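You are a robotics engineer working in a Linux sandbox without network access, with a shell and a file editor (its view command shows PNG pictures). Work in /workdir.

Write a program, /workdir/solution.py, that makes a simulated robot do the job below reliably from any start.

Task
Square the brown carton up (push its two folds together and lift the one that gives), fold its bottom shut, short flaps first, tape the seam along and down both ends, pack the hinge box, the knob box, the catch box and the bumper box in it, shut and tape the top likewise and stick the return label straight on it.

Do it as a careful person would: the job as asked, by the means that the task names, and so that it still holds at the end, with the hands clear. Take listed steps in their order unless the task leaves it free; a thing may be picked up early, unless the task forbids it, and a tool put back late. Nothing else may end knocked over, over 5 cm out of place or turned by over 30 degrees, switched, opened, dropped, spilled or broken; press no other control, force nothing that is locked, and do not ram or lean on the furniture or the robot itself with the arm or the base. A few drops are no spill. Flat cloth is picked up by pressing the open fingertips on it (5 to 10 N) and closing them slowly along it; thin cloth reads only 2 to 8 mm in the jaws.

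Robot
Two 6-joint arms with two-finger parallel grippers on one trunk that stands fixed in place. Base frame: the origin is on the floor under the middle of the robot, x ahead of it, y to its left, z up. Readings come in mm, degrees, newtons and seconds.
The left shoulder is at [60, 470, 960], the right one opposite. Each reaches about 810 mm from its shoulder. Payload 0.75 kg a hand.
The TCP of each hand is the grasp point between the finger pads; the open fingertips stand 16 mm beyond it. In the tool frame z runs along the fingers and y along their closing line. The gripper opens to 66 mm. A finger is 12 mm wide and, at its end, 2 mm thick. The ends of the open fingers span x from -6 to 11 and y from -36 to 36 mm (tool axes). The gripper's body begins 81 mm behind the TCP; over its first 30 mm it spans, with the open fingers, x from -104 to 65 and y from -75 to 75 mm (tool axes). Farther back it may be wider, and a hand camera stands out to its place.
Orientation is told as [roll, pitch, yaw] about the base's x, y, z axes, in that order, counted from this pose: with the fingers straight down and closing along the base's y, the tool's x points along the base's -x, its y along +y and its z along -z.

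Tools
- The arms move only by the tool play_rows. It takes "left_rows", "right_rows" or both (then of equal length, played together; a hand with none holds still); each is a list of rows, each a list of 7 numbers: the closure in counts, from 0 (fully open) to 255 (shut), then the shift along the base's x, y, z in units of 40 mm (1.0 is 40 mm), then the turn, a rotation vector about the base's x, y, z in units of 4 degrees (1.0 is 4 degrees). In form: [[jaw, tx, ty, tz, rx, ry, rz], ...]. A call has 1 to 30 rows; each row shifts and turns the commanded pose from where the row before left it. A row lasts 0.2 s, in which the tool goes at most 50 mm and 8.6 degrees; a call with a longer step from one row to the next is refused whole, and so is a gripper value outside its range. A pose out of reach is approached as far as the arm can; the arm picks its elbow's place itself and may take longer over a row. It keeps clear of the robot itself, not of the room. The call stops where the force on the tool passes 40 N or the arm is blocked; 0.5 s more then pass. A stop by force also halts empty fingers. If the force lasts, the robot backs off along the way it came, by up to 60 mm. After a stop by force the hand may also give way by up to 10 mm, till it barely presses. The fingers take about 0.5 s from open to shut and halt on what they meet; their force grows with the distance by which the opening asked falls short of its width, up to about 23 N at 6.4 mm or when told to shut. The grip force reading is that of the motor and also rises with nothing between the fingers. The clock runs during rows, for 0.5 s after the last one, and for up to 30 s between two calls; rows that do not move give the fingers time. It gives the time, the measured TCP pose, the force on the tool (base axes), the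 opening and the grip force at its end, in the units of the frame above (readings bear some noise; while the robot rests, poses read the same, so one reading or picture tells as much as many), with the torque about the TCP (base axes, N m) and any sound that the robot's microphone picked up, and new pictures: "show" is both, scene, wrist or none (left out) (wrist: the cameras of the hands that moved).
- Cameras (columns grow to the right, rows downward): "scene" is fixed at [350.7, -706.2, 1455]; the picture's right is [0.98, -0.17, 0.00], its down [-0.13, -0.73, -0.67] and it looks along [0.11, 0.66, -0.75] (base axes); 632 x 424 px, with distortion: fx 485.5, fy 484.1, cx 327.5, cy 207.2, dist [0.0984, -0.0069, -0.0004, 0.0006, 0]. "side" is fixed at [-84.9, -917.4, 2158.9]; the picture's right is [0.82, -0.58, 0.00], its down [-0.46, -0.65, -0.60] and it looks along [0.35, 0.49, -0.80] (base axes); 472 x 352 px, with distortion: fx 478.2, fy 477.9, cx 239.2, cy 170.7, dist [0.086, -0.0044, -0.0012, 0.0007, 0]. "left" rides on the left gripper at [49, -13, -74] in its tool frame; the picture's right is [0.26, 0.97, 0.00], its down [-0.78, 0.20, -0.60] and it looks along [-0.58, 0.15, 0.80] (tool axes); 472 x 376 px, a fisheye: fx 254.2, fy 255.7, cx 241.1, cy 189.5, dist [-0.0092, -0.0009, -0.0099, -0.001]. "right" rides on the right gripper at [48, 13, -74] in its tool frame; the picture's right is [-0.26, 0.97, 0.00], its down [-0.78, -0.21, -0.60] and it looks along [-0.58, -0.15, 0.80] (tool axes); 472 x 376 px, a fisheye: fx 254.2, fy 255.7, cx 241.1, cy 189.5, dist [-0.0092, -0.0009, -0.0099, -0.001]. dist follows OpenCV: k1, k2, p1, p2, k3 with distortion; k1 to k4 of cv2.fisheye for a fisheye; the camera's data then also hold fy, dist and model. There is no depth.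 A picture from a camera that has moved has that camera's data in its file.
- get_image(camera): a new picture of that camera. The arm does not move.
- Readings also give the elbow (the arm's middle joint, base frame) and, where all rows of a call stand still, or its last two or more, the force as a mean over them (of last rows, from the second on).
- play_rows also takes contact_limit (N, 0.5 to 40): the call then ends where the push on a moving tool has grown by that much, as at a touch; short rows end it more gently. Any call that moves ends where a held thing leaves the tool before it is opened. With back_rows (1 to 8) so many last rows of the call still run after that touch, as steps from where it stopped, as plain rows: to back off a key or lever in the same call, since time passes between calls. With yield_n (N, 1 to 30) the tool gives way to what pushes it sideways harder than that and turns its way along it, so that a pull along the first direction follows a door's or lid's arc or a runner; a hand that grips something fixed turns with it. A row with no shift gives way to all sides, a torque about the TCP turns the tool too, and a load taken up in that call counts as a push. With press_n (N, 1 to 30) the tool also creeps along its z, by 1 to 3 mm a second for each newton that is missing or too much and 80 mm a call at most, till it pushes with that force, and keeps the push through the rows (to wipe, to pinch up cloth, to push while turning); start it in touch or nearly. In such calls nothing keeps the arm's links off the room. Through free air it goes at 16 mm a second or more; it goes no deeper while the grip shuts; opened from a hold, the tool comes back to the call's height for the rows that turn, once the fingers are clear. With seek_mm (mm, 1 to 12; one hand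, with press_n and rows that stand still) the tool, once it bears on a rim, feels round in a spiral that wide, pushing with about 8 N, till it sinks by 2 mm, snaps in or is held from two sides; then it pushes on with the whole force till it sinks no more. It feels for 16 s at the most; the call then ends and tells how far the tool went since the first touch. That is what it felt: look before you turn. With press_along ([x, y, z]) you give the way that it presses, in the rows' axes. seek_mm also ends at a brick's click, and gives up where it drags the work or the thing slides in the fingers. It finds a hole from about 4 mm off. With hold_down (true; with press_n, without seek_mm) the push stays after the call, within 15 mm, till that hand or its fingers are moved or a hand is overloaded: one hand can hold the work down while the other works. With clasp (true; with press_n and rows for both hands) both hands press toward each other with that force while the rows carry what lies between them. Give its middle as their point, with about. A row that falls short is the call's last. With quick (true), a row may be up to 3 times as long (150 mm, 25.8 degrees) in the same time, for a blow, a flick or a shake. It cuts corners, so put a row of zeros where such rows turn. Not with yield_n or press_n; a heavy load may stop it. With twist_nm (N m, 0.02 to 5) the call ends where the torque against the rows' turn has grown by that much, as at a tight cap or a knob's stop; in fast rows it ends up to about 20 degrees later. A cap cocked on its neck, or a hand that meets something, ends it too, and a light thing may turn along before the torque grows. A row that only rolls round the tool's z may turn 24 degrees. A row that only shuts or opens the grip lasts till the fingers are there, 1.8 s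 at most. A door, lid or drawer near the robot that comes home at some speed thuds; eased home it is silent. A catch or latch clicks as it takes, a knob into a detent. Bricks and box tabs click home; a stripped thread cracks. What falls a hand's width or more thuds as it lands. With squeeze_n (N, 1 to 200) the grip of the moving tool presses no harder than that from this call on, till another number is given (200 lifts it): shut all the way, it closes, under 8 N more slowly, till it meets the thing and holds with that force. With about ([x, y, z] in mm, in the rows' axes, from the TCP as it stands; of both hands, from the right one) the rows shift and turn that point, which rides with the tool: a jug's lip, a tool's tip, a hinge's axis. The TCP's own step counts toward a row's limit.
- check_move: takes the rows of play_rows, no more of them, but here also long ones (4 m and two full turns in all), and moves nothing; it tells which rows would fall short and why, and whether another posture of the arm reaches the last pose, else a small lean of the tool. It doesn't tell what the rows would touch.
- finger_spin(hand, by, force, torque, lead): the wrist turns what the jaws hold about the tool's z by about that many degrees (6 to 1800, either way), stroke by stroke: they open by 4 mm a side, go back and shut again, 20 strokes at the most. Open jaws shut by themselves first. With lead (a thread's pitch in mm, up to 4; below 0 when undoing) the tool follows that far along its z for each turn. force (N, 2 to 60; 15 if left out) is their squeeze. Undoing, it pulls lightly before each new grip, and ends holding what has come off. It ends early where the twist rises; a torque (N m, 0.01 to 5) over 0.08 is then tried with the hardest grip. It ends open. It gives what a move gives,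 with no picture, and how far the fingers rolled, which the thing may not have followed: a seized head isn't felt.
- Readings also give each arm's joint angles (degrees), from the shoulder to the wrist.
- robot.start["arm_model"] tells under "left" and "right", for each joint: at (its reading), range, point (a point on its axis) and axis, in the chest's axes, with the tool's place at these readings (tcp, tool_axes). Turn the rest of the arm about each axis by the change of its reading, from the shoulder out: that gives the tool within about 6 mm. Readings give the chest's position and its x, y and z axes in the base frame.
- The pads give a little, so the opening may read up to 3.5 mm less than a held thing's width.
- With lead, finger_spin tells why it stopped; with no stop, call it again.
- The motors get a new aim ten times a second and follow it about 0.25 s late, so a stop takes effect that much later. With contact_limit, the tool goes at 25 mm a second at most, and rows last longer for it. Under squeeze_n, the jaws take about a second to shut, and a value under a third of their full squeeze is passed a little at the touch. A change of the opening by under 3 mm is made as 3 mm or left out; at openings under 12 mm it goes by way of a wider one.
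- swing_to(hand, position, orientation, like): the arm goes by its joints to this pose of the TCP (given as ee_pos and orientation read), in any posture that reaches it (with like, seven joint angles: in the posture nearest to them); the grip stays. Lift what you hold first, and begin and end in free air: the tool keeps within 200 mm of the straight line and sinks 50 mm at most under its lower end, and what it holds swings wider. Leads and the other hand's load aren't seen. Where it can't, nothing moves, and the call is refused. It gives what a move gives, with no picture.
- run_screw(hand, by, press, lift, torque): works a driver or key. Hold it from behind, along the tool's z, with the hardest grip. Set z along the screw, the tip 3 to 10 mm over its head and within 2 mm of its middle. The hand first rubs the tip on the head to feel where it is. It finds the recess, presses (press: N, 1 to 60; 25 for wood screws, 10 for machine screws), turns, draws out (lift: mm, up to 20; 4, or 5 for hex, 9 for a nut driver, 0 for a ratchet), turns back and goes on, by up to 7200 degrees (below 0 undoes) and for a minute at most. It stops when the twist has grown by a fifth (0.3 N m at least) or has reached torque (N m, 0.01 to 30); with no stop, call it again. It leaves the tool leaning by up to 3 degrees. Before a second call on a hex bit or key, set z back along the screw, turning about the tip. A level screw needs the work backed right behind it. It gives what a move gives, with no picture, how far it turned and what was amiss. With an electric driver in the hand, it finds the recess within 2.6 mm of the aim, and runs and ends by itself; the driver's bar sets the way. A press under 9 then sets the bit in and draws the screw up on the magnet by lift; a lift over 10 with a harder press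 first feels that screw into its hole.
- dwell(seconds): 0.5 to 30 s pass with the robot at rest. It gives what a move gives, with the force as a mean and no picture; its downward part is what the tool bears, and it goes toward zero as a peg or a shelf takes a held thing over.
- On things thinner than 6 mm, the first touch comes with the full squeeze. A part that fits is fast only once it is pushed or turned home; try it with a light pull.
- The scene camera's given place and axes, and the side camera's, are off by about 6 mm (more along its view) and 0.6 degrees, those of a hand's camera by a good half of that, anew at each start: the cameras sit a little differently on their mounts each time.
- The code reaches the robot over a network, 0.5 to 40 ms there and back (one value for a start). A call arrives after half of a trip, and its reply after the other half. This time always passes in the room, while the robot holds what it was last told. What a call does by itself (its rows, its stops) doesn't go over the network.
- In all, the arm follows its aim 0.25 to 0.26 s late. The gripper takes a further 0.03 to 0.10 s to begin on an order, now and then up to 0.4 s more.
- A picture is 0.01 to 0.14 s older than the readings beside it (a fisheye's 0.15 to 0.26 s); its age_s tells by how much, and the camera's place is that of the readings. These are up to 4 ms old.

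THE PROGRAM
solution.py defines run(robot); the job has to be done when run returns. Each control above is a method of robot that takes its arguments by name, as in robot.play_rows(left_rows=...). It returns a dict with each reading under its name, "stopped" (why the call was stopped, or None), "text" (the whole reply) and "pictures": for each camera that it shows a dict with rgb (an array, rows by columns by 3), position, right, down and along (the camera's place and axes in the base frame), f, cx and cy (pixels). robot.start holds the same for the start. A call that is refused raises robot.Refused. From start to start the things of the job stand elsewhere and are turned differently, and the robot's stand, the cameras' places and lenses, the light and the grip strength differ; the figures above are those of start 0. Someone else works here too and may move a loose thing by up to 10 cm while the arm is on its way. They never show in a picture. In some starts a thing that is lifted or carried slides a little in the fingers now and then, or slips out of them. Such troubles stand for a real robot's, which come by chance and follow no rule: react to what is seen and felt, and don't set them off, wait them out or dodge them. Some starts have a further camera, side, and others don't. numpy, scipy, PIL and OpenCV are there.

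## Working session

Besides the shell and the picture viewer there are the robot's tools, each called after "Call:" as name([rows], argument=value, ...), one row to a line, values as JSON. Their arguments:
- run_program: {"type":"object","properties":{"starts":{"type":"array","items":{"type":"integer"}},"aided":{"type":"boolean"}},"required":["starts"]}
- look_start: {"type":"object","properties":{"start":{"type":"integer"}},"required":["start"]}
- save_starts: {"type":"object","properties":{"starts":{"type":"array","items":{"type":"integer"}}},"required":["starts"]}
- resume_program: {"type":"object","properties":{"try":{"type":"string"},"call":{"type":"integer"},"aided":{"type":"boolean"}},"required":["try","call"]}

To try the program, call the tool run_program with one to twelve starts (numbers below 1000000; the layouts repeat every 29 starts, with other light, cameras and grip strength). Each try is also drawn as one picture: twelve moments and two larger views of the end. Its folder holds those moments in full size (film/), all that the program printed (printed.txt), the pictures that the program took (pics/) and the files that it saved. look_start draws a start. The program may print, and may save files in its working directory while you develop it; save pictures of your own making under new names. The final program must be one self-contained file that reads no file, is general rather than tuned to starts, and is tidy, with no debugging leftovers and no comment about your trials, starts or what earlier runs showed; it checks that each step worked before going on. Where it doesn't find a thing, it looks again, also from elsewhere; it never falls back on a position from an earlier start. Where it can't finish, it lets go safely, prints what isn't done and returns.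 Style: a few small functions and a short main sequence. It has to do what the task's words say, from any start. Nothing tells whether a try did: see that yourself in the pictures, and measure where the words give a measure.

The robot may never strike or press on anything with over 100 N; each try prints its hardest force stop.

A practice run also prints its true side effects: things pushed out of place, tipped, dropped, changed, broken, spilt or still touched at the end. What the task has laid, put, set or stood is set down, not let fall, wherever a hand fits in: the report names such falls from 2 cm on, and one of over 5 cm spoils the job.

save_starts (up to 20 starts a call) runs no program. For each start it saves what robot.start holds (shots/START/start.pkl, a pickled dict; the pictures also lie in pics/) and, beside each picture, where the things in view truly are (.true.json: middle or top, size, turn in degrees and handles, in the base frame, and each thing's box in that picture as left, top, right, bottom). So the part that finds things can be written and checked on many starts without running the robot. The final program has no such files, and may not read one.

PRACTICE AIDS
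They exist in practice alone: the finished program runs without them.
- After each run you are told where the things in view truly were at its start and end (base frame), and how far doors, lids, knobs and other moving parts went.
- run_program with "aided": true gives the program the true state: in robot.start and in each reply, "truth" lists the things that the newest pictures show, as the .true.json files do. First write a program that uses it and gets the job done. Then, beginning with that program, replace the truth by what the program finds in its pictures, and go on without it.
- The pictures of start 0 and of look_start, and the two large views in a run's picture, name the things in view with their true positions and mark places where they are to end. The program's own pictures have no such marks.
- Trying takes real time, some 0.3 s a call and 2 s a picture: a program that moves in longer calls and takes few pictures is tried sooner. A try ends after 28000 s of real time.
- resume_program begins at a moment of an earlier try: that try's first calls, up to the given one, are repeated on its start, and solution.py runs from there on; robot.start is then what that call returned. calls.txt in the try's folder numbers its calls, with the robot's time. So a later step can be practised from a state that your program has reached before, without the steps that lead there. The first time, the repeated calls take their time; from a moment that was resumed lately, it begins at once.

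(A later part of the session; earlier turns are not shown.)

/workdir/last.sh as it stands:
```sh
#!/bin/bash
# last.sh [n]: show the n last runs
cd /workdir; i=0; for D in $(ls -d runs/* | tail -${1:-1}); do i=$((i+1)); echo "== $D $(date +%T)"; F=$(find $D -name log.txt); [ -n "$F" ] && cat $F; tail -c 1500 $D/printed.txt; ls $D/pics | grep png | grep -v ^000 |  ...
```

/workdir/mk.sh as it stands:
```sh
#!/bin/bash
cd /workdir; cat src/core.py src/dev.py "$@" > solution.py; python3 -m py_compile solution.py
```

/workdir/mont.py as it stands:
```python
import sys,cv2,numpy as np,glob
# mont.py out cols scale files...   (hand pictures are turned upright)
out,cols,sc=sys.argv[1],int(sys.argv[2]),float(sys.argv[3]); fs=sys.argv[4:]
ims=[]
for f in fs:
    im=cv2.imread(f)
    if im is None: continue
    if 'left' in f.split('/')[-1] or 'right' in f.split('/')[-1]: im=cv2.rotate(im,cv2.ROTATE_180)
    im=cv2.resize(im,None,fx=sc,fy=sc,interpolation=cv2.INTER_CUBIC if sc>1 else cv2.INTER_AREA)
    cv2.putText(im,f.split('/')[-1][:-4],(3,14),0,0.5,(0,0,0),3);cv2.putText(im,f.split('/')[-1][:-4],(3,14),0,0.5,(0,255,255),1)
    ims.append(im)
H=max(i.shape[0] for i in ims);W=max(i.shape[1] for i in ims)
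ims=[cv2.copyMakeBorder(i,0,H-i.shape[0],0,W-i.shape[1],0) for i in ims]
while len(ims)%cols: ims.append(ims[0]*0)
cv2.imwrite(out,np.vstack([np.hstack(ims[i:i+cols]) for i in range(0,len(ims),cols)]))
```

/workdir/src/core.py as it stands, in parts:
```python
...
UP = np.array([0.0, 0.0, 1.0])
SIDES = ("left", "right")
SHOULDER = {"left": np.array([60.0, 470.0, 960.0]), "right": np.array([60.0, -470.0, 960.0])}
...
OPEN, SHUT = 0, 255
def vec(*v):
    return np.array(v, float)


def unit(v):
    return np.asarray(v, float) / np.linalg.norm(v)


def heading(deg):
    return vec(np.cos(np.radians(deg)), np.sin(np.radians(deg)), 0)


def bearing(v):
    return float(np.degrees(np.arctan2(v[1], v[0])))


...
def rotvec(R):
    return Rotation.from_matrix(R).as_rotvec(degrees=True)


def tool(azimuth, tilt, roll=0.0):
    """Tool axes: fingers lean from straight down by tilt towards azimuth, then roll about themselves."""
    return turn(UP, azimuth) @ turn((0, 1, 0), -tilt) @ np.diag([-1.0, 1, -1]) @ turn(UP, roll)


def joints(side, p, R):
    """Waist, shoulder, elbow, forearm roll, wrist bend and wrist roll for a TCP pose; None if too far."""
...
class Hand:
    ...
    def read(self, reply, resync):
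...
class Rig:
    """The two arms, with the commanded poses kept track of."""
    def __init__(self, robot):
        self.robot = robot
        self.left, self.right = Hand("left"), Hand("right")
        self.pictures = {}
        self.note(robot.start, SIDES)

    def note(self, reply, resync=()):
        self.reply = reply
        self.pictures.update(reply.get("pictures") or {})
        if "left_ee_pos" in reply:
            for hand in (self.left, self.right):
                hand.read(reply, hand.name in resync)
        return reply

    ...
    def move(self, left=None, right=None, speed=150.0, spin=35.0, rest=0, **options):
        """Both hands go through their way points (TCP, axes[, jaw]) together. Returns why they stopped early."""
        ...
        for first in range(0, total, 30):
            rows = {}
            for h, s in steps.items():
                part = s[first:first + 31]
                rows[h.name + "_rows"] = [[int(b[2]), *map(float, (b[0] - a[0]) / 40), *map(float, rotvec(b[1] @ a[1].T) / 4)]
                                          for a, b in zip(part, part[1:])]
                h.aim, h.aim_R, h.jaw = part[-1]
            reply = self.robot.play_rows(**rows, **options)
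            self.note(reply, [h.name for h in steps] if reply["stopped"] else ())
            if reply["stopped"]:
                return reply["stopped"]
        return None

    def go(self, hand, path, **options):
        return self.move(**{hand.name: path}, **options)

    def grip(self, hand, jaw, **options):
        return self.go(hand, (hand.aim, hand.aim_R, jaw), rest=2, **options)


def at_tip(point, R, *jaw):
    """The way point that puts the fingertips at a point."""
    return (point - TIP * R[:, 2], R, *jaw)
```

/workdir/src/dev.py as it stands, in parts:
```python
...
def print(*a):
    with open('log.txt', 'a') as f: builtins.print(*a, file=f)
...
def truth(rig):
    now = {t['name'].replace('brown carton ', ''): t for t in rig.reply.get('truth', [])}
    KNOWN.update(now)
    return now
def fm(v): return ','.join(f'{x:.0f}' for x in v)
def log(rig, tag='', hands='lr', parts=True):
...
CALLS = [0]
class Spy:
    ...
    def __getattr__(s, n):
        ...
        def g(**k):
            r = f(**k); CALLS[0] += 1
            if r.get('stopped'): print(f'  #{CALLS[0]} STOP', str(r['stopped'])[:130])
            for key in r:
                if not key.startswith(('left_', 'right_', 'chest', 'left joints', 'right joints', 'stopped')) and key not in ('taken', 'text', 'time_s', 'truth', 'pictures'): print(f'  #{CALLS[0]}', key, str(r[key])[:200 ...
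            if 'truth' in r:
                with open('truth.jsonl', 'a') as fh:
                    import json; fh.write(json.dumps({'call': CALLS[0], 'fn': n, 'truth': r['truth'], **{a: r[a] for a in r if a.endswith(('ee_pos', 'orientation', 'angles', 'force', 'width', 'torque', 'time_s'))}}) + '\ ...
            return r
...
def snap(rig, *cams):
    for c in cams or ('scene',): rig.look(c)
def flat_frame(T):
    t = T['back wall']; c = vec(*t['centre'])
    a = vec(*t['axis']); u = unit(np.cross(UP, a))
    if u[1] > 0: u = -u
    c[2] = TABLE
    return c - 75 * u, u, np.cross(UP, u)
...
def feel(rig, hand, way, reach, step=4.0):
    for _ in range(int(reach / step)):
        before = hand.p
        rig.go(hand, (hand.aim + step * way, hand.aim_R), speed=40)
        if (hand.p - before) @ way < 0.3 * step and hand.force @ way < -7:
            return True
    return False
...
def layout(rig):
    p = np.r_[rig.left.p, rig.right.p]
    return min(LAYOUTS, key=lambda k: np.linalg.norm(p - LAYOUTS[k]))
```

```bash
cd /workdir; ./last.sh 3; python3 mont.py v/a.png 4 0.75 $(ls P1/*.png P2/*.png | grep -v /000); python3 mont.py v/b.png 4 1 $(ls P3/*.png | grep -v /000)
```

```text
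== runs/007_start15 17:31:03
[felt] #8 l: tip 405,88,746 e -2,-0,8 F -6,7,13 w0 | r: tip 473,-303,742 e -2,-1,10 F -4,-2,12 w0 | lw=2 carton:428,-33,742 y-80 inside:384,-40,818 y-80
  #10 STOP stopped in row 5 (left hand): the force on the tool passed its limit at 40 N (the readings are from after the stop); the commanded
  #10 stops so far 1, the hardest at 40 N
[push] #12 l: tip 410,84,746 e 0,0,0 F 0,-0,-0 w0 | r: tip 473,-303,742 e -2,-1,15 F -2,-1,5 w0 | lw=2 carton:428,-33,742 y-80 inside:384,-40,818 y-80
  #13 stops so far 1, the hardest at 40 N
[p0] #13 l: tip 407,79,747 e -5,3,-3 F -2,2,0 w0 | r: tip 473,-303,742 e -2,-1,15 F -3,-1,3 w0 | lw=2 carton:428,-33,742 y-80 inside:384,-40,818 y-80
  #14 stops so far 1, the hardest at 40 N
[p1] #14 l: tip 410,72,753 e -3,3,-3 F -3,3,-0 w0 | r: tip 473,-303,742 e -2,-1,15 F -3,-0,2 w0 | lw=2 carton:428,-33,742 y-80 inside:384,-40,818 y-80
  #15 stops so far 1, the hardest at 40 N
[p2] #15 l: tip 412,64,760 e -2,3,-1 F -3,4,1 w0 | r: tip 473,-303,742 e -2,-1,15 F -3,-1,2 w0 | lw=2 carton:428,-33,742 y-80 inside:384,-40,818 y-80
  #16 stops so far 1, the hardest at 40 N
[p3] #16 l: tip 415,56,767 e -1,3,1 F -3,3,1 w0 | r: tip 473,-303,742 e -2,-1,15 F -2,-1,1 w0 | lw=2 carton:428,-33,742 y-80 inside:384,-40,818 y-80
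  #17 stops so far 1, the hardest at 40 N
[p4] #17 l: tip 416,47,771 e -1,2,0 F -3,4,2 w0 | r: tip 473,-303,742 e -2,-1,15 F -1,-0,1 w0 | lw=2 carton:428,-33,742 y-80 inside:384,-40,818 y-80
  #18 stops so far 1, the hardest at 40 N
[p5] #18 l: tip 418,40,776 e -0,3,-0 F -5,4,1 w0 | r: tip 473,-303,742 e -2,-1,15 F -1,-0,1 w0 | lw=2 carton:428,-33,742 y-80 inside:384,-40,818 y-80
  #19 stops so far 1, the hardest at 40 N
[p6] #19 l: tip 419,32,781 e -1,2,0 F -4,5,2 w0 | r: tip 473,-303,742 e -2,-1,15 F -1,-0,1 w0 | lw=2 carton:428,-33,742 y-80 inside:384,-40,818 y-80
[] #21 l: tip 419,32,781 e -1,2,0 F -4,5,2 w0 | r: tip 473,-303,742 e -2,-1,15 F -1,-0,1 w0 | lw=2 carton:428,-33,742 y-80 inside:384,-40,818 y-80
  #22 stops so far 1, the hardest at 40 N
[rel] #23 l: tip 406,89,773 e -3,1,-8 F 4,-4,-3 w0 | r: tip 473,-303,742 e -1,-1,15 F -0,-0,0 w0 | lw=2 carton:428,-33,742 y-80 inside:384,-40,818 y-80
013_left 014_scene 023_left 024_scene 026_scene 
== runs/007_start22 17:31:03
[felt] #9 l: tip 285,77,746 e 0,1,8 F -6,12,20 w0 | r: tip 394,-304,741 e -1,-0,13 F -5,-4,18 w0 | lw=2 carton:319,-41,742 y-74 inside:276,-54,818 y-74
  #11 STOP stopped in row 5 (left hand): the force on the tool passed its limit at 46 N (the readings are from after the stop); the commanded
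  #11 stops so far 1, the hardest at 46 N
[push] #13 l: tip 286,77,747 e 1,1,12 F 1,1,0 w0 | r: tip 394,-304,741 e 0,0,0 F -2,-1,6 w0 | lw=2 carton:319,-41,742 y-74 inside:276,-54,818 y-74
  #14 stops so far 1, the hardest at 46 N
[up] #14 l: tip 286,77,747 e 1,1,11 F 0,2,0 w0 | r: tip 395,-306,757 e 1,-2,-4 F 4,2,-4 w0 | lw=2 carton:319,-41,742 y-74 inside:276,-54,818 y-74
  #15 stops so far 1, the hardest at 46 N
[n10] #15 l: tip 286,77,747 e 1,1,11 F 0,0,-0 w0 | r: tip 380,-271,758 e -14,33,-3 F -2,0,-1 w0 | lw=2 carton:319,-41,742 y-74 inside:276,-54,818 y-74
  #16 stops so far 1, the hardest at 46 N
[n15] #16 l: tip 286,77,747 e 1,1,11 F 0,0,-0 w0 | r: tip 368,-219,762 e -26,85,1 F -4,-2,2 w0 | lw=2 carton:319,-41,742 y-74 inside:276,-54,818 y-74
  #17 stops so far 1, the hardest at 46 N
[n20] #17 l: tip 286,77,747 e 1,1,11 F 1,0,0 w0 | r: tip 354,-167,763 e -41,137,2 F -4,-4,1 w0 | lw=2 carton:319,-41,742 y-74 inside:276,-54,818 y-74
  #18 stops so far 1, the hardest at 46 N
[n25] #18 l: tip 286,77,747 e 1,1,11 F 1,-0,-0 w0 | r: tip 339,-115,762 e -55,189,0 F -4,-4,2 w0 | lw=2 carton:319,-41,742 y-74 inside:276,-54,818 y-74
  #19 stops so far 1, the hardest at 46 N
[n30] #19 l: tip 286,77,747 e 1,1,11 F 1,0,0 w0 | r: tip 324,-63,761 e -70,241,0 F -4,-5,1 w0 | lw=2 carton:319,-41,742 y-74 inside:276,-54,818 y-74
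[] #21 l: tip 286,77,747 e 1,1,11 F 1,0,0 w0 | r: tip 324,-63,761 e -70,241,0 F -4,-5,1 w0 | lw=2 carton:319,-41,742 y-74 inside:276,-54,818 y-74
  #22 stops so far 1, the hardest at 46 N
[rel] #23 l: tip 286,77,747 e 1,1,11 F 0,1,1 w0 | r: tip 337,-116,753 e -74,245,-8 F 2,5,-2 w0 | lw=2 carton:328,-70,742 y-74 inside:285,-82,818 y-74
014_right 015_scene 024_right 025_scene 027_scene 
== runs/007_start6 17:31:03
[down] #5 r: tip 565,-505,752 e -7,-1,4 F -6,1,5 w66 | lw=2 carton:493,-78,742 y-79 inside:450,-86,818 y-79 pe gun:602,-461,772 y37 t4
[grip] #6 r: tip 566,-504,751 e -6,0,3 F -4,1,4 w24 | lw=2 carton:493,-78,742 y-79 inside:450,-86,818 y-79 pe gun:604,-463,769 y39
  #7 right hand out of reach, approached as far as the arm can row 14 (row 14: the arm is stretched; short by 9.0 mm and 2.0 degrees)
[up] #9 r: tip 637,-452,958 e -23,-15,-12 F -6,0,-4 w23 |
   gun ([642.0, -412.0, 915.0], 47.0, 45, [[606.0, -474.0, 977.0]], [779.0, 1051.0])
  #10 STOP stopped in row 3 (right hand): the force on the tool passed its limit at 40 N (the readings are from after the stop); the commande
  #10 stops so far 1, the hardest at 40 N
[show] #13 l: tip 396,70,975 e 0,0,0 F 3,-4,0 w66 | r: tip 612,-431,860 e 0,0,0 F 6,0,-6 w21 | lw=2 carton:493,-78,742 y-79 inside:450,-86,818 y-79
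   gun ([647.0, -398.0, 855.0], 32.0, 29, [[585.0, -458.0, 894.0]], [749.0, 961.0])
  #14 left hand out of reach, approached as far as the arm can row 4 (row 4: joint 4, 6 at its end (1 is at the shoulder); short by 19.0 mm and 3.0 degrees)
  #14 stops so far 1, the hardest at 40 N
   gun ([649.0, -399.0, 859.0], 32.0, 30, [[586.0, -459.0, 899.0]], [752.0, 966.0])
  #16 stops so far 1, the hardest at 40 N
  #17 STOP stopped in row 4 (right hand): the force on the tool passed its limit at 40 N (the readings are from after the stop); the commande
  #17 stops so far 2, the hardest at 40 N
[low] #17 r: tip 601,-421,835 e 0,0,0 F -11,-2,-4 w22 |
   gun ([640.0, -386.0, 833.0], 27.0, 25, [[570.0, -440.0, 866.0]], [736.0, 930.0])
  #18 stops so far 2, the hardest at 40 N
  #19 stops so far 2, the hardest at 40 N
  #20 stops so far 2, the hardest at 40 N
  #21 stops so far 2, the hardest at 40 N
  #22 stops so far 2, the hardest at 40 N
  #23 stops so far 2, the hardest at 40 N
  #24 stops so far 2, the hardest at 40 N
  #25 stops so far 2, the hardest at 40 N
[felt] #26 r: tip 604,-423,802 e 3,-2,8 F 1,0,1 w22 |
   gun ([645.0, -388.0, 810.0], 25.0, 17, [[569.0, -442.0, 828.0]], [736.0, 883.0])
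  #27 stops so far 2, the hardest at 40 N
[drag] #28 r: tip 601,-459,795 e 1,2,1 F 5,0,-1 w22 | lw=2 carton:493,-78,742 y-79 inside:450,-86,818 y-79
   gun ([643.0, -423.0, 805.0], 25.0, 15, [[566.0, -478.0, 819.0]], [736.0, 873.0])
  #29 stops so far 2, the hardest at 40 N
[drag] #30 r: tip 601,-500,796 e 0,2,1 F -12,1,-2 w22 | lw=2 carton:493,-78,742 y-79 inside:450,-86,818 y-79
   gun ([643.0, -464.0, 805.0], 24.0, 15, [[566.0, -517.0, 819.0]], [736.0, 873.0])
  #31 stops so far 2, the hardest at 40 N
[drag] #32 r: tip 601,-540,796 e -0,2,1 F -12,2,-3 w22 | lw=2 carton:493,-78,742 y-79 inside:450,-86,818 y-79
   gun ([642.0, -503.0, 805.0], 24.0, 15, [[565.0, -556.0, 819.0]], [736.0, 873.0])
  #33 stops so far 2, the hardest at 40 N
[lift] #35 r: tip 599,-540,835 e -2,1,-10 F -6,1,-6 w22 | lw=2 carton:493,-78,742 y-79 inside:450,-86,818 y-79
   gun ([638.0, -503.0, 833.0], 27.0, 25, [[567.0, -558.0, 864.0]], [736.0, 929.0])
002_right 006_right 010_right 011_scene 013_left 014_scene 015_right 017_left 029_left 032_left 034_left 036_left 038_left 039_scene 
```

```bash
cd /workdir; python3 - <<'E'
s=open('src/dev.py').read()
s=s.replace("'chest', 'left joints', 'right joints', 'stopped')","'chest', 'left joints', 'right joints', 'stop')")
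s=s.replace("'fn': n,","'fn': n, 'kw': k, 'stopped': r.get('stopped'),")
open('src/dev.py','w').write(s)
s=open('src/core.py').read()
s=s.replace("""            self.note(reply, [h.name for h in steps] if reply["stopped"] else ())""","""            self.note(reply, SIDES if reply["stopped"] else ())""")
open('src/core.py','w').write(s)
E
cat > exp/e2.py <<'E'
def ok(side,p,R):
    q=joints(side,p,R)
    return q is not None and q[1]<66 and 10<q[2]<160 and 15<q[4]<115 and abs(q[3])<120 and abs(q[5])<150
def run(robot):
    rig=Rig(Spy(robot)); L,R=rig.left,rig.right
    rng=np.random.default_rng(1); rec=[]
    def pick(h,sg):
        while True:
            p=vec(rng.uniform(330,480),sg*rng.uniform(150,420),rng.uniform(900,1080))
            Rt=tool(bearing(p-SHOULDER[h.name])+rng.uniform(-30,30),rng.uniform(0,45),rng.uniform(-50,50))
            if ok(h.name,p,Rt): return p,Rt
    def save():
        rec.append([(h.aim,h.aim_R,h.p,h.R,h.q,h.force) for h in (L,R)])
    for i in range(10):
        rig.move(left=pick(L,1),right=pick(R,-1),speed=200); save()
        rig.move(left=(L.aim,L.aim_R),right=(R.aim,R.aim_R)); save()
        d=unit(rng.normal(size=3))
        for k in (6,6,12,-6,-18):
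            rig.move(left=(L.aim+k*d,L.aim_R),right=(R.aim+k*d,R.aim_R),speed=60); save()
    import pickle; pickle.dump(rec,open('rec.pkl','wb'))
E
./mk.sh exp/e2.py
```

```text
(no output)
```

Call:
run_program(starts=[15,22])

```text
start 15: the program ran to its end; ended at 73 s after 70 calls; force stops 0; side effects: none; picture: runs/008_start15/film.png
truly, at the start (base frame, mm): brown carton middle [428.0, -33.0, 742.0], turned -80.0 degrees; hinge box middle [375.0, 179.0, 755.0], turned -167.0 degrees; brown carton inside top [384.0, -40.0, 818.0], turned -80.0 degrees; knob box middle [308.0, 296.0, 760.0], turned -29.0 degrees; catch box middle [534.0, 162.0, 754.0], turned 122.0 degrees; bumper box middle [419.0, 286.0, 752.0], turned -36.0 degrees; return label middle [530.0, 322.0, 815.0], turned -93.0 degrees; brown carton front bottom flap middle [340.0, -48.0, 742.0], turned to 0.0 degrees (shut 90.0, open 0.0); brown carton left bottom flap middle [338.0, -13.0, 748.0], turned to 0.0 degrees (shut 90.0, open 0.0); brown carton back bottom flap middle [366.0, -196.0, 751.0], turned to 0.0 degrees (shut 90.0, open 0.0); brown carton left wall middle [421.0, 2.0, 748.0], turned to 2.0 degrees (shut 90.0, open 0.0); brown carton back wall middle [454.0, -180.0, 751.0], turned to 178.0 degrees (shut 90.0, open 0.0); brown carton right bottom flap middle [376.0, -230.0, 744.0], turned to -0.0 degrees (shut 90.0, open 0.0); brown carton right wall middle [460.0, -215.0, 744.0], turned to 2.0 degrees (shut 90.0, open 0.0); label feeder middle [556.0, 320.0, 777.0], turned -93.0 degrees; brown carton left top flap middle [505.0, 17.0, 748.0], turned to 0.0 degrees (shut 90.0, open 0.0)
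truly, at the end (base frame, mm): brown carton middle [428.0, -33.0, 742.0], turned -80.0 degrees; hinge box middle [375.0, 179.0, 755.0], turned -167.0 degrees; brown carton inside top [384.0, -40.0, 818.0], turned -80.0 degrees; knob box middle [308.0, 296.0, 760.0], turned -29.0 degrees; catch box middle [534.0, 162.0, 754.0], turned 122.0 degrees; bumper box middle [419.0, 286.0, 752.0], turned -36.0 degrees; return label middle [530.0, 322.0, 815.0], turned -93.0 degrees; brown carton right bottom flap middle [376.0, -230.0, 744.0], turned to -0.0 degrees (shut 90.0, open 0.0); brown carton back bottom flap middle [366.0, -196.0, 751.0], turned to 0.0 degrees (shut 90.0, open 0.0); blue tape gun middle [454.0, -469.0, 769.0], turned 11.0 degrees; brown carton right wall middle [460.0, -215.0, 744.0], turned to 2.0 degrees (shut 90.0, open 0.0); brown carton back wall middle [454.0, -180.0, 751.0], turned to 178.0 degrees (shut 90.0, open 0.0); brown carton right top flap middle [544.0, -200.0, 744.0], turned to -0.0 degrees (shut 90.0, open 0.0); brown carton back top flap middle [541.0, -165.0, 751.0], turned to 0.0 degrees (shut 90.0, open 0.0); label feeder middle [556.0, 320.0, 777.0], turned -93.0 degrees; brown carton front bottom flap middle [340.0, -48.0, 742.0], turned to 0.0 degrees (shut 90.0, open 0.0)
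truly, parts that move: brown carton front bottom flap turns from 90 (shut) to 0 (open) degrees: 0 at the start, 0 to 0 on the way, 0 at the end; brown carton left bottom flap turns from 90 (shut) to 0 (open) degrees: 0 at the start, 0 to 0 on the way, 0 at the end; brown carton back bottom flap turns from 90 (shut) to 0 (open) degrees: 0 at the start, 0 to 0 on the way, 0 at the end; brown carton left wall turns from 90 (shut) to 0 (open) degrees: 2 at the start, 2 to 2 on the way, 2 at the end; brown carton back wall turns from 90 (shut) to 0 (open) degrees: 178 at the start, 178 to 178 on the way, 178 at the end; brown carton right bottom flap turns from 90 (shut) to 0 (open) degrees: -0 at the start, -0 to -0 on the way, -0 at the end; brown carton right wall turns from 90 (shut) to 0 (open) degrees: 2 at the start, 2 to 2 on the way, 2 at the end; brown carton left top flap turns from 90 (shut) to 0 (open) degrees: 0 at the start, 0 to 0 on the way, 0 at the end

start 22: the program ran to its end; ended at 73 s after 70 calls; force stops 0; side effects: none; picture: runs/008_start22/film.png
truly, at the start (base frame, mm): brown carton middle [319.0, -41.0, 742.0], turned -74.0 degrees; hinge box middle [409.0, 166.0, 755.0], turned -175.0 degrees; brown carton inside top [276.0, -54.0, 818.0], turned -74.0 degrees; knob box middle [333.0, 383.0, 760.0], turned 152.0 degrees; catch box middle [531.0, 121.0, 754.0], turned -169.0 degrees; bumper box middle [350.0, 277.0, 752.0], turned -70.0 degrees; return label middle [523.0, 255.0, 815.0], turned -84.0 degrees; brown carton left wall middle [309.0, -8.0, 748.0], turned to 2.0 degrees (shut 90.0, open 0.0); brown carton left bottom flap middle [228.0, -31.0, 748.0], turned to 0.0 degrees (shut 90.0, open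 0.0); brown carton front bottom flap middle [234.0, -66.0, 742.0], turned to 0.0 degrees (shut 90.0, open 0.0); label feeder middle [549.0, 257.0, 777.0], turned -84.0 degrees; brown carton left top flap middle [391.0, 16.0, 748.0], turned to 0.0 degrees (shut 90.0, open 0.0); brown carton front top flap middle [405.0, -17.0, 742.0], turned to 0.0 degrees (shut 90.0, open 0.0); brown carton back wall middle [361.0, -185.0, 751.0], turned to 178.0 degrees (shut 90.0, open 0.0); brown carton back bottom flap middle [275.0, -210.0, 751.0], turned to 0.0 degrees (shut 90.0, open 0.0); brown carton back top flap middle [446.0, -161.0, 751.0], turned to 0.0 degrees (shut 90.0, open 0.0)
truly, at the end (base frame, mm): brown carton middle [319.0, -41.0, 742.0], turned -74.0 degrees; hinge box middle [409.0, 166.0, 755.0], turned -175.0 degrees; brown carton inside top [276.0, -54.0, 818.0], turned -74.0 degrees; knob box middle [333.0, 383.0, 760.0], turned 152.0 degrees; catch box middle [531.0, 121.0, 754.0], turned -169.0 degrees; bumper box middle [350.0, 277.0, 752.0], turned -70.0 degrees; return label middle [523.0, 255.0, 815.0], turned -84.0 degrees; brown carton right bottom flap middle [289.0, -243.0, 744.0], turned to -0.0 degrees (shut 90.0, open 0.0); brown carton right wall middle [370.0, -219.0, 744.0], turned to 2.0 degrees (shut 90.0, open 0.0); blue tape gun middle [495.0, -366.0, 769.0], turned 13.0 degrees; brown carton back bottom flap middle [275.0, -210.0, 751.0], turned to 0.0 degrees (shut 90.0, open 0.0); brown carton back wall middle [361.0, -185.0, 751.0], turned to 178.0 degrees (shut 90.0, open 0.0); brown carton right top flap middle [452.0, -196.0, 744.0], turned to -0.0 degrees (shut 90.0, open 0.0); brown carton back top flap middle [446.0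, -161.0, 751.0], turned to 0.0 degrees (shut 90.0, open 0.0); label feeder middle [549.0, 257.0, 777.0], turned -84.0 degrees; brown carton left top flap middle [391.0, 16.0, 748.0], turned to 0.0 degrees (shut 90.0, open 0.0)
truly, parts that move: brown carton left wall turns from 90 (shut) to 0 (open) degrees: 2 at the start, 2 to 2 on the way, 2 at the end; brown carton left bottom flap turns from 90 (shut) to 0 (open) degrees: 0 at the start, 0 to 0 on the way, 0 at the end; brown carton front bottom flap turns from 90 (shut) to 0 (open) degrees: 0 at the start, 0 to 0 on the way, 0 at the end; brown carton left top flap turns from 90 (shut) to 0 (open) degrees: 0 at the start, 0 to 0 on the way, 0 at the end; brown carton front top flap turns from 90 (shut) to 0 (open) degrees: 0 at the start, 0 to 0 on the way, 0 at the end; brown carton back wall turns from 90 (shut) to 0 (open) degrees: 178 at the start, 178 to 178 on the way, 178 at the end; brown carton back bottom flap turns from 90 (shut) to 0 (open) degrees: 0 at the start, 0 to 0 on the way, 0 at the end; brown carton back top flap turns from 90 (shut) to 0 (open) degrees: 0 at the start, 0 to 0 on the way, 0 at the end
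```

```bash
cd /workdir; ./last.sh 2; cat > t_lag.py <<'E'
exec(open('src/core.py').read())
import pickle,glob
np.set_printoptions(precision=2, suppress=True,linewidth=200)
for f in sorted(glob.glob('runs/008*/**/rec.pkl',recursive=True))[:1]:
    rec=pickle.load(open(f,'rb'))
    for i,s in enumerate(SIDES):
        qa=np.array([joints(s,r[i][0],r[i][1]) for r in rec]); qm=np.array([joints(s,r[i][2],r[i][3]) for r in rec])
        if s=='right':
            for k in range(7,28): print(k%7,qa[k]-qa[k-1],qm[k]-qa[k])
E
python3 t_lag.py
```

```text
== runs/008_start15 17:35:17

== runs/008_start22 17:35:17

0 [-15.98 -17.43   3.06  49.65  14.44 -95.81] [-0.58  1.1  -0.61  0.99  1.33 -0.72]
1 [0. 0. 0. 0. 0. 0.] [-0.63  1.03 -0.67  1.1   1.42 -0.86]
2 [ 0.85 -0.72  0.18 -0.49  0.19  1.13] [-0.86  1.32 -0.87  1.33  1.47 -1.02]
3 [ 0.88 -0.7   0.15 -0.5   0.19  1.15] [-0.92  1.08 -0.96  1.45  1.49 -1.2 ]
4 [ 1.82 -1.36  0.24 -1.05  0.4   2.38] [-0.84  1.   -1.26  1.35  1.59 -1.04]
5 [-0.92  0.67 -0.11  0.53 -0.2  -1.2 ] [-0.68  0.36 -1.14  1.11  1.77 -0.81]
6 [-2.63  2.11 -0.46  1.5  -0.57 -3.46] [-0.5   0.16 -0.69  0.9   2.09 -0.44]
0 [ -4.22  -8.8   24.41 -21.39 -24.71   3.78] [-1.03  0.12 -1.73  2.78  2.97 -3.11]
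1 [0. 0. 0. 0. 0. 0.] [-1.06  0.09 -1.65  2.77  2.86 -3.21]
2 [ 0.98  0.8  -0.95 -0.91  0.14  1.54] [-1.05 -0.43 -0.78  2.73  2.59 -3.05]
3 [ 0.94  0.81 -0.97 -0.87  0.17  1.47] [-0.98 -0.44 -0.81  2.7   2.45 -2.95]
4 [ 1.77  1.64 -1.99 -1.61  0.4   2.74] [-0.98 -0.44 -0.75  2.71  2.12 -3.02]
5 [-0.87 -0.82  1.    0.79 -0.21 -1.34] [-0.58  0.4  -1.72  2.37  2.42 -2.45]
6 [-2.82 -2.43  2.91  2.61 -0.5  -4.42] [-0.72  0.35 -1.78  2.38  2.65 -2.63]
0 [ 16.75  31.13 -25.39 -26.     7.07 110.94] [-0.12 -0.74  0.59  0.02  0.07 -0.49]
1 [0. 0. 0. 0. 0. 0.] [-0.08 -0.72  0.59 -0.14 -0.02 -0.27]
2 [ 0.61 -0.5   1.15 -0.55 -0.36  1.12] [-0.07 -0.21 -0.02 -0.15  0.05 -0.1 ]
3 [ 0.62 -0.48  1.13 -0.56 -0.34  1.14] [-0.13  0.26 -0.15 -0.06  0.15 -0.34]
4 [ 1.28 -0.93  2.21 -1.14 -0.63  2.35] [-0.1   0.12 -0.04 -0.06  0.12 -0.24]
5 [-0.65  0.46 -1.09  0.57  0.31 -1.18] [ 0.1  -0.39  1.05 -0.4  -0.13  0.1 ]
6 [-1.86  1.45 -3.4   1.68  1.02 -3.43] [ 0.13 -0.99  1.17 -0.43 -0.5   0.29]
```

```bash
cd /workdir; cat > t_lag.py <<'E'
exec(open('src/core.py').read())
import pickle,glob
np.set_printoptions(precision=1, suppress=True,linewidth=200)
fs=sorted(glob.glob('runs/008*/**/rec.pkl',recursive=True))
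for f in fs:
    rec=pickle.load(open(f,'rb'))
    for i,s in enumerate(SIDES):
        print(f,s)
        qa=np.array([joints(s,r[i][0],r[i][1]) for r in rec]); qm=np.array([joints(s,r[i][2],r[i][3]) for r in rec])
        for k in range(1,70,7):
            r=rec[k][i]
            if s=='right' or f==fs[0]: print(np.sign(qa[k]-qa[k-2]).astype(int),qm[k]-qa[k],r[2]-r[0],rotvec(r[3]@r[1].T),np.round(qm[k]),r[5])
E
python3 t_lag.py
```

```text
runs/008_start15/rec.pkl left
[ 1 -1  1  1 -1 -1] [ 0.2 -0.1  0.1 -0.2  0.3  0.7] [-1.1  1.   0.3] [ 0.1  0.3 -0.4] [-14.  -3. 121.   9.  50. -43.] [ 2.9 -1.2  1.1]
[-1  1 -1 -1  1  1] [ 0.7 -0.   0.4 -1.3  0.5  0.7] [-1.6  3.  -2.1] [-0.4  1.3  0.3] [-38.  10.  95.  -6.  65.  47.] [-3.5  3.1 -1.6]
[ 1 -1  1  1 -1 -1] [ 0.1 -0.1 -0.1  0.5 -0.1 -0.6] [1.1 1.3 1.7] [-0.1 -0.4  0.4] [-32. -30. 132.  13.  38. -65.] [ 4.3 -1.3  1.1]
[ 1  1  1 -1 -1  1] [ 1.1 -0.2 -0.6 -0.2  2.1  0.6] [-0.4  0.9  3.8] [-0.7  0.4 -0.6] [ -3. -18. 142. -48.  35. 112.] [ 0.2 -1.2 -0.2]
[-1  1 -1  1  1 -1] [ 0.9  0.2 -0.  -1.6  0.9  1.3] [-2.  1. -1.] [-1.1  1.  -0.4] [-10.  -9. 100. -12.  70.  68.] [-3.9  0.5 -2.4]
[-1  1  1  1 -1 -1] [-0.1 -0.6  0.5  0.  -0.1  0.1] [-2.1  0.9  1. ] [-0.1 -0.2 -0.1] [-32.  -3. 102.  -7.  64. -24.] [-1.8  1.5  1.7]
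[ 1  1  1  1 -1  1] [ 0.3 -0.  -0.9 -1.4  1.   0.7] [ 0.8 -2.4  5. ] [-1.2  0.3  0.1] [-15.   1. 108.  -1.  63.  47.] [ 0.8 -0.6  2.6]
[-1 -1  1  1 -1 -1] [ 0.1  0.1  0.9  0.  -0.5 -0. ] [-2.   1.4 -5.7] [ 0.2  0.4 -0.1] [-35.  -5. 113.  21.  44. -52.] [ 0.8 -0.2 -2.1]
[ 1 -1  1 -1 -1  1] [ 0.4  0.4 -0.  -2.1 -0.   2.1] [ 0.1 -1.1 -3.1] [-0.5  0.7 -0.6] [-18. -15. 120.   8.  34.   6.] [ 5.3 -1.9  0.2]
[-1  1 -1 -1  1  1] [ 0.5  0.1  0.2 -1.2  0.4  0.6] [-1.2  1.1 -2.4] [-0.4  1.2 -0.2] [-38.   8.  78.  -3.  81.  42.] [-4.3  3.5 -3.8]
runs/008_start15/rec.pkl right
[ 1  1 -1 -1 -1  1] [-0.1  0.4 -0.3  1.   0.4 -1.1] [-0.7  1.3 -2.2] [-0.1  0.8  0.4] [ 37.   2. 106. -26.  47.  54.] [4.8 3.9 0.8]
[-1 -1  1  1  1 -1] [-0.6  1.  -0.7  1.1  1.4 -0.9] [ 0.5  0.3 -2.5] [0.2 1.6 0.6] [ 20. -15. 109.  23.  63. -41.] [ 0.8  0.7 -2.8]
[-1 -1  1 -1 -1  1] [-1.1  0.1 -1.6  2.8  2.9 -3.2] [-0.6  0.2  5.6] [0.5 1.4 0.8] [ 15. -25. 133.   4.  40. -40.] [4.1 1.1 1.8]
[ 1  1 -1 -1  1  1] [-0.1 -0.7  0.6 -0.1 -0.  -0.3] [-2.  -2.4  2.1] [-0.2 -0.2  0.2] [ 33.   6. 109. -25.  44.  74.] [-2.4 -1.7  0.6]
[-1  1 -1  1  1 -1] [-0.4 -0.8  0.6  0.9  0.1 -0.7] [-2.9 -1.3  2.8] [0.8 0.1 0. ] [ 18.  10. 100.   4.  61.  14.] [-5.5 -0.6 -1.3]
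[ 1 -1  1  1 -1 -1] [-0.8 -0.2 -0.3  1.3  0.9 -1.6] [ 0.3 -1.8  2.4] [0.5 0.7 0.2] [ 31.  -1. 121.   5.  44.   9.] [4.1 2.6 0.3]
[ 1 -1  1 -1 -1  1] [-0.7 -1.1 -0.1  2.2  0.2 -2.7] [ 1.3 -2.4  6.2] [ 0.5 -0.1  0.1] [ 44.  -3. 129. -28.  23.  63.] [0.6 0.3 2.5]
[-1  1 -1  1  1 -1] [-0.6 -0.9  0.5  1.5  0.2 -1.6] [-3.  -2.   2.8] [0.8 0.6 0.3] [ 35.   6. 111.  -4.  51.   3.] [-5.4 -3.2 -1.4]
[ 1  1 -1  1  1  1] [-0.6 -0.2 -0.2  0.7  0.5 -0.9] [ 0.6 -2.4  3. ] [0.4 0.5 0.2] [41. 16. 82. -1. 76. 18.] [-4.3 -4.4 -2.9]
[-1 -1  1  1 -1  1] [-0.  -0.4 -0.4  0.3  0.7 -0.7] [0.  0.7 4.2] [ 0.2 -0.1  0.6] [ 24. -10. 126.  -1.  54.  42.] [4.  2.3 0.4]
runs/008_start22/rec.pkl left
runs/008_start22/rec.pkl right
[ 1  1 -1 -1 -1  1] [-0.6  0.6 -0.2  1.  -0.1 -1.5] [ 1.9 -1.7 -4.5] [-0.2  0.8  0.3] [ 36.   2. 107. -26.  47.  54.] [4.2 3.8 0.8]
[-1 -1  1  1  1 -1] [-0.9  1.2 -0.9  1.2  2.1 -1. ] [ 0.  -0.9 -2.8] [0.1 2.1 0.7] [ 20. -15. 109.  24.  64. -42.] [ 1.1  1.1 -2.8]
[-1 -1  1 -1 -1  1] [-1.2  0.8 -2.2  3.2  3.3 -3.8] [1.  0.9 4.9] [0.5 2.  1.1] [ 15. -24. 132.   4.  40. -41.] [4.5 1.1 0.9]
[ 1  1 -1 -1  1  1] [-0.5 -1.3  1.   0.6 -0.4 -1.4] [-3.  -4.   3.3] [ 0.2 -0.1  0.7] [ 33.   5. 110. -24.  43.  73.] [-4.  -2.3 -1.2]
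[-1  1 -1  1  1 -1] [-0.7 -0.6  0.2  1.3  0.5 -1.4] [-1.9 -2.3  3.5] [0.9 0.3 0.2] [ 17.  10. 100.   5.  61.  13.] [-5.5 -2.  -0.7]
[ 1 -1  1  1 -1 -1] [-1.1 -0.1 -0.2  1.8  1.2 -2.1] [-0.7 -3.4  1.2] [0.5 1.2 0.1] [ 31.  -1. 121.   6.  44.   8.] [ 4.   2.5 -0.4]
[ 1 -1  1 -1 -1  1] [-1.  -0.9  0.2  2.9 -0.2 -3.6] [ 0.9 -3.2  3.7] [0.5 0.2 0.3] [ 44.  -3. 130. -28.  22.  62.] [2.5 1.5 1.8]
[-1  1 -1  1  1 -1] [-1.  -0.7  0.2  1.9  0.7 -2.4] [-1.8 -3.2  3.2] [0.8 0.9 0.4] [ 34.   6. 111.  -4.  52.   2.] [-3.7 -3.2 -0.2]
[ 1  1 -1  1  1  1] [-1.2 -0.7  0.6  1.2 -0.1 -1.8] [ 1.7 -5.9  2.1] [0.9 0.6 0.4] [41. 15. 83. -1. 76. 17.] [-4.5 -4.2 -1.5]
[-1 -1  1  1 -1  1] [-0.1 -0.3 -0.5  0.4  0.7 -0.8] [0.1 0.8 3.7] [0.2 0.1 0.4] [ 24. -10. 126.  -1.  54.  42.] [ 5.1  1.4 -0.2]
```

```bash
cd /workdir; python3 - <<'E'
s=open('src/core.py').read()
s=s.replace('''        self.note(robot.start, SIDES)
''','''        self.note(robot.start, SIDES)
''')
s=s.replace('''    def grip(self''','''    def settle(self, hand, p, R, within=2.0, tries=3):
        """Shifts the command until the hand is read at the pose."""
        for _ in range(tries):
            miss, twist = p - hand.p, rotvec(R @ hand.R.T)
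            if np.linalg.norm(miss) < within and np.linalg.norm(twist) < within / 2:
                break
            self.go(hand, (hand.aim + np.clip(miss, -15, 15),
                           Rotation.from_rotvec(np.clip(twist, -5, 5), degrees=True).as_matrix() @ hand.aim_R))

    def shift(self, hand, by, **options):
        return self.go(hand, (hand.aim + by, hand.aim_R), **options)

    def grip(self''')
open('src/core.py','w').write(s)
s=open('src/dev.py').read()
s+='''
def hover(rig, hand):
    z = hand.p[2]
    rig.shift(hand, (z - hand.aim[2] - 2) * UP)
    for _ in range(8):
        if hand.p[2] > z + 0.8: break
        rig.shift(hand, 2.5 * UP)
    return z
def gunpose(rig):
    g=truth(rig).get('blue tape gun'); print('   gun',g and (fm(g['centre']),g['yaw'],g['tilt'],fm(g['handles'][0]),fm(g['foot_top_z'])))
def feasible(side, p, R):
    q = joints(side, p, R)
    return q is not None and q[1] < 69 and 4 < q[2] < 170 and q[4] < 124 and abs(q[3]) < 172 and abs(q[5]) < 172
'''
s=s.replace("if r.get('stopped'): print(f'  #{CALLS[0]} STOP', str(r['stopped'])[:130])","if r.get('stopped'): print(f'  #{CALLS[0]} STOP', str(r['stopped']).split(';')[0][:110])")
open('src/dev.py','w').write(s)
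E
cat > exp/e1.py <<'E'
def setup(rig,tl,tr):
    L,R=rig.left,rig.right
    c,u,v=flat_frame(truth(rig))
    au=bearing(u)
    RL=tool(au+10,tl); RR=tool(au+180-10,tr)
    lf=c-185*u; rf=c+185*u
    rig.move(left=at_tip(lf-12*u+80*UP,RL,SHUT),right=at_tip(rf+14*u+80*UP,RR,SHUT))
    rig.move(left=at_tip(lf-12*u+10*UP,RL),right=at_tip(rf+14*u+4*UP,RR))
    feel(rig,L,-UP,24,3); feel(rig,R,-UP,24,3); log(rig,'felt')
    return c,u,v,lf,rf,RL,RR
def sq_left(rig):
    L,R=rig.left,rig.right
    c,u,v,lf,rf,RL,RR=setup(rig,25,10)
    z=hover(rig,L); log(rig,'hover')
    for k in range(5):
        rig.shift(L,9*u+(z+2-L.p[2])*UP,speed=40); log(rig,f'in{k}')
    snap(rig,'left')
    for k in range(8):
        if rig.shift(L,5*u+4*UP,speed=30): break
        log(rig,f'p{k}')
    snap(rig,'left','scene'); log(rig)
    rig.shift(L,-60*u,speed=60,rest=5); snap(rig); log(rig,'rel')
def sq_right(rig):
    L,R=rig.left,rig.right
    c,u,v,lf,rf,RL,RR=setup(rig,20,10)
    z=hover(rig,R); log(rig,'hover')
    for k in range(5):
        rig.shift(R,-11*u+(z+2-R.p[2])*UP,speed=40); log(rig,f'in{k}')
    snap(rig,'right')
    rig.shift(R,20*UP,speed=30);log(rig,'up')
    for n in (10,15,20,25,30):
        if rig.move(right=(R.aim,RR),rest=8,press_n=n,press_along=list(-u),hold_down=True): break
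        log(rig,f'n{n}')
        if truth(rig).get('left wall',{}).get('now',0)>5: break
    snap(rig,'right','scene'); log(rig)
    rig.shift(R,60*u,speed=60,rest=5); snap(rig); log(rig,'rel')
def gun(rig):
    L,R=rig.left,rig.right
    c,u,v=flat_frame(truth(rig))
    rig.move(right=(vec(430,-380,930),tool(0,0))); snap(rig,'right')
    g=truth(rig)['blue tape gun']; a=g['yaw']; ex=heading(a); ey=heading(a+90)
    h=vec(*g['centre'])-70*ex-17*ey
    RR=tool(a,10)
    rig.move(right=(h+100*UP,RR),left=(vec(380,150,950),tool(-60,60)))
    rig.move(right=(h-8*UP,RR),speed=80); log(rig,'down','r',['blue tape gun'])
    rig.grip(R,SHUT)
    rig.move(right=[(h+200*UP+40*ex,RR),(h+300*UP+20*ex,RR)],speed=120); snap(rig,'right'); log(rig,'up','r',[]); gunpose(rig)
    p=c+60*u
    RR=tool(0,0)
    rig.move(right=(vec(p[0],p[1],1060),RR),left=(vec(p[0]-30,p[1]+140,850),tool(-80,70)),rest=10); snap(rig,'left','right'); log(rig,'show'); gunpose(rig)
    rig.move(right=(R.aim,RR),squeeze_n=7,rest=15); gunpose(rig)
    rig.move(right=(R.aim,RR),squeeze_n=200,rest=5); gunpose(rig); snap(rig,'left')
    rig.move(left=(vec(p[0]-70,p[1]+70,850),tool(-45,70))); snap(rig,'left'); gunpose(rig)
    rig.move(left=(vec(p[0]-60,p[1]+130,830),tool(-60,60)))
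    rig.move(right=(vec(p[0],p[1],995),RR),speed=80); log(rig,'low','r',[]); gunpose(rig)
    feel(rig,R,-UP,50,5); snap(rig,'left'); log(rig,'felt','r',[]); gunpose(rig)
    for k in range(3):
        rig.shift(R,-40*heading(90),speed=50); snap(rig,'left'); log(rig,'drag','r'); gunpose(rig)
    rig.shift(R,50*UP,speed=50); snap(rig,'left','scene'); log(rig,'lift','r'); gunpose(rig)
def run(robot):
    rig=Rig(Spy(robot))
    {15:sq_left,22:sq_right,14:gun}[layout(rig)](rig)
E
./mk.sh exp/e1.py
```

```text
(no output)
```

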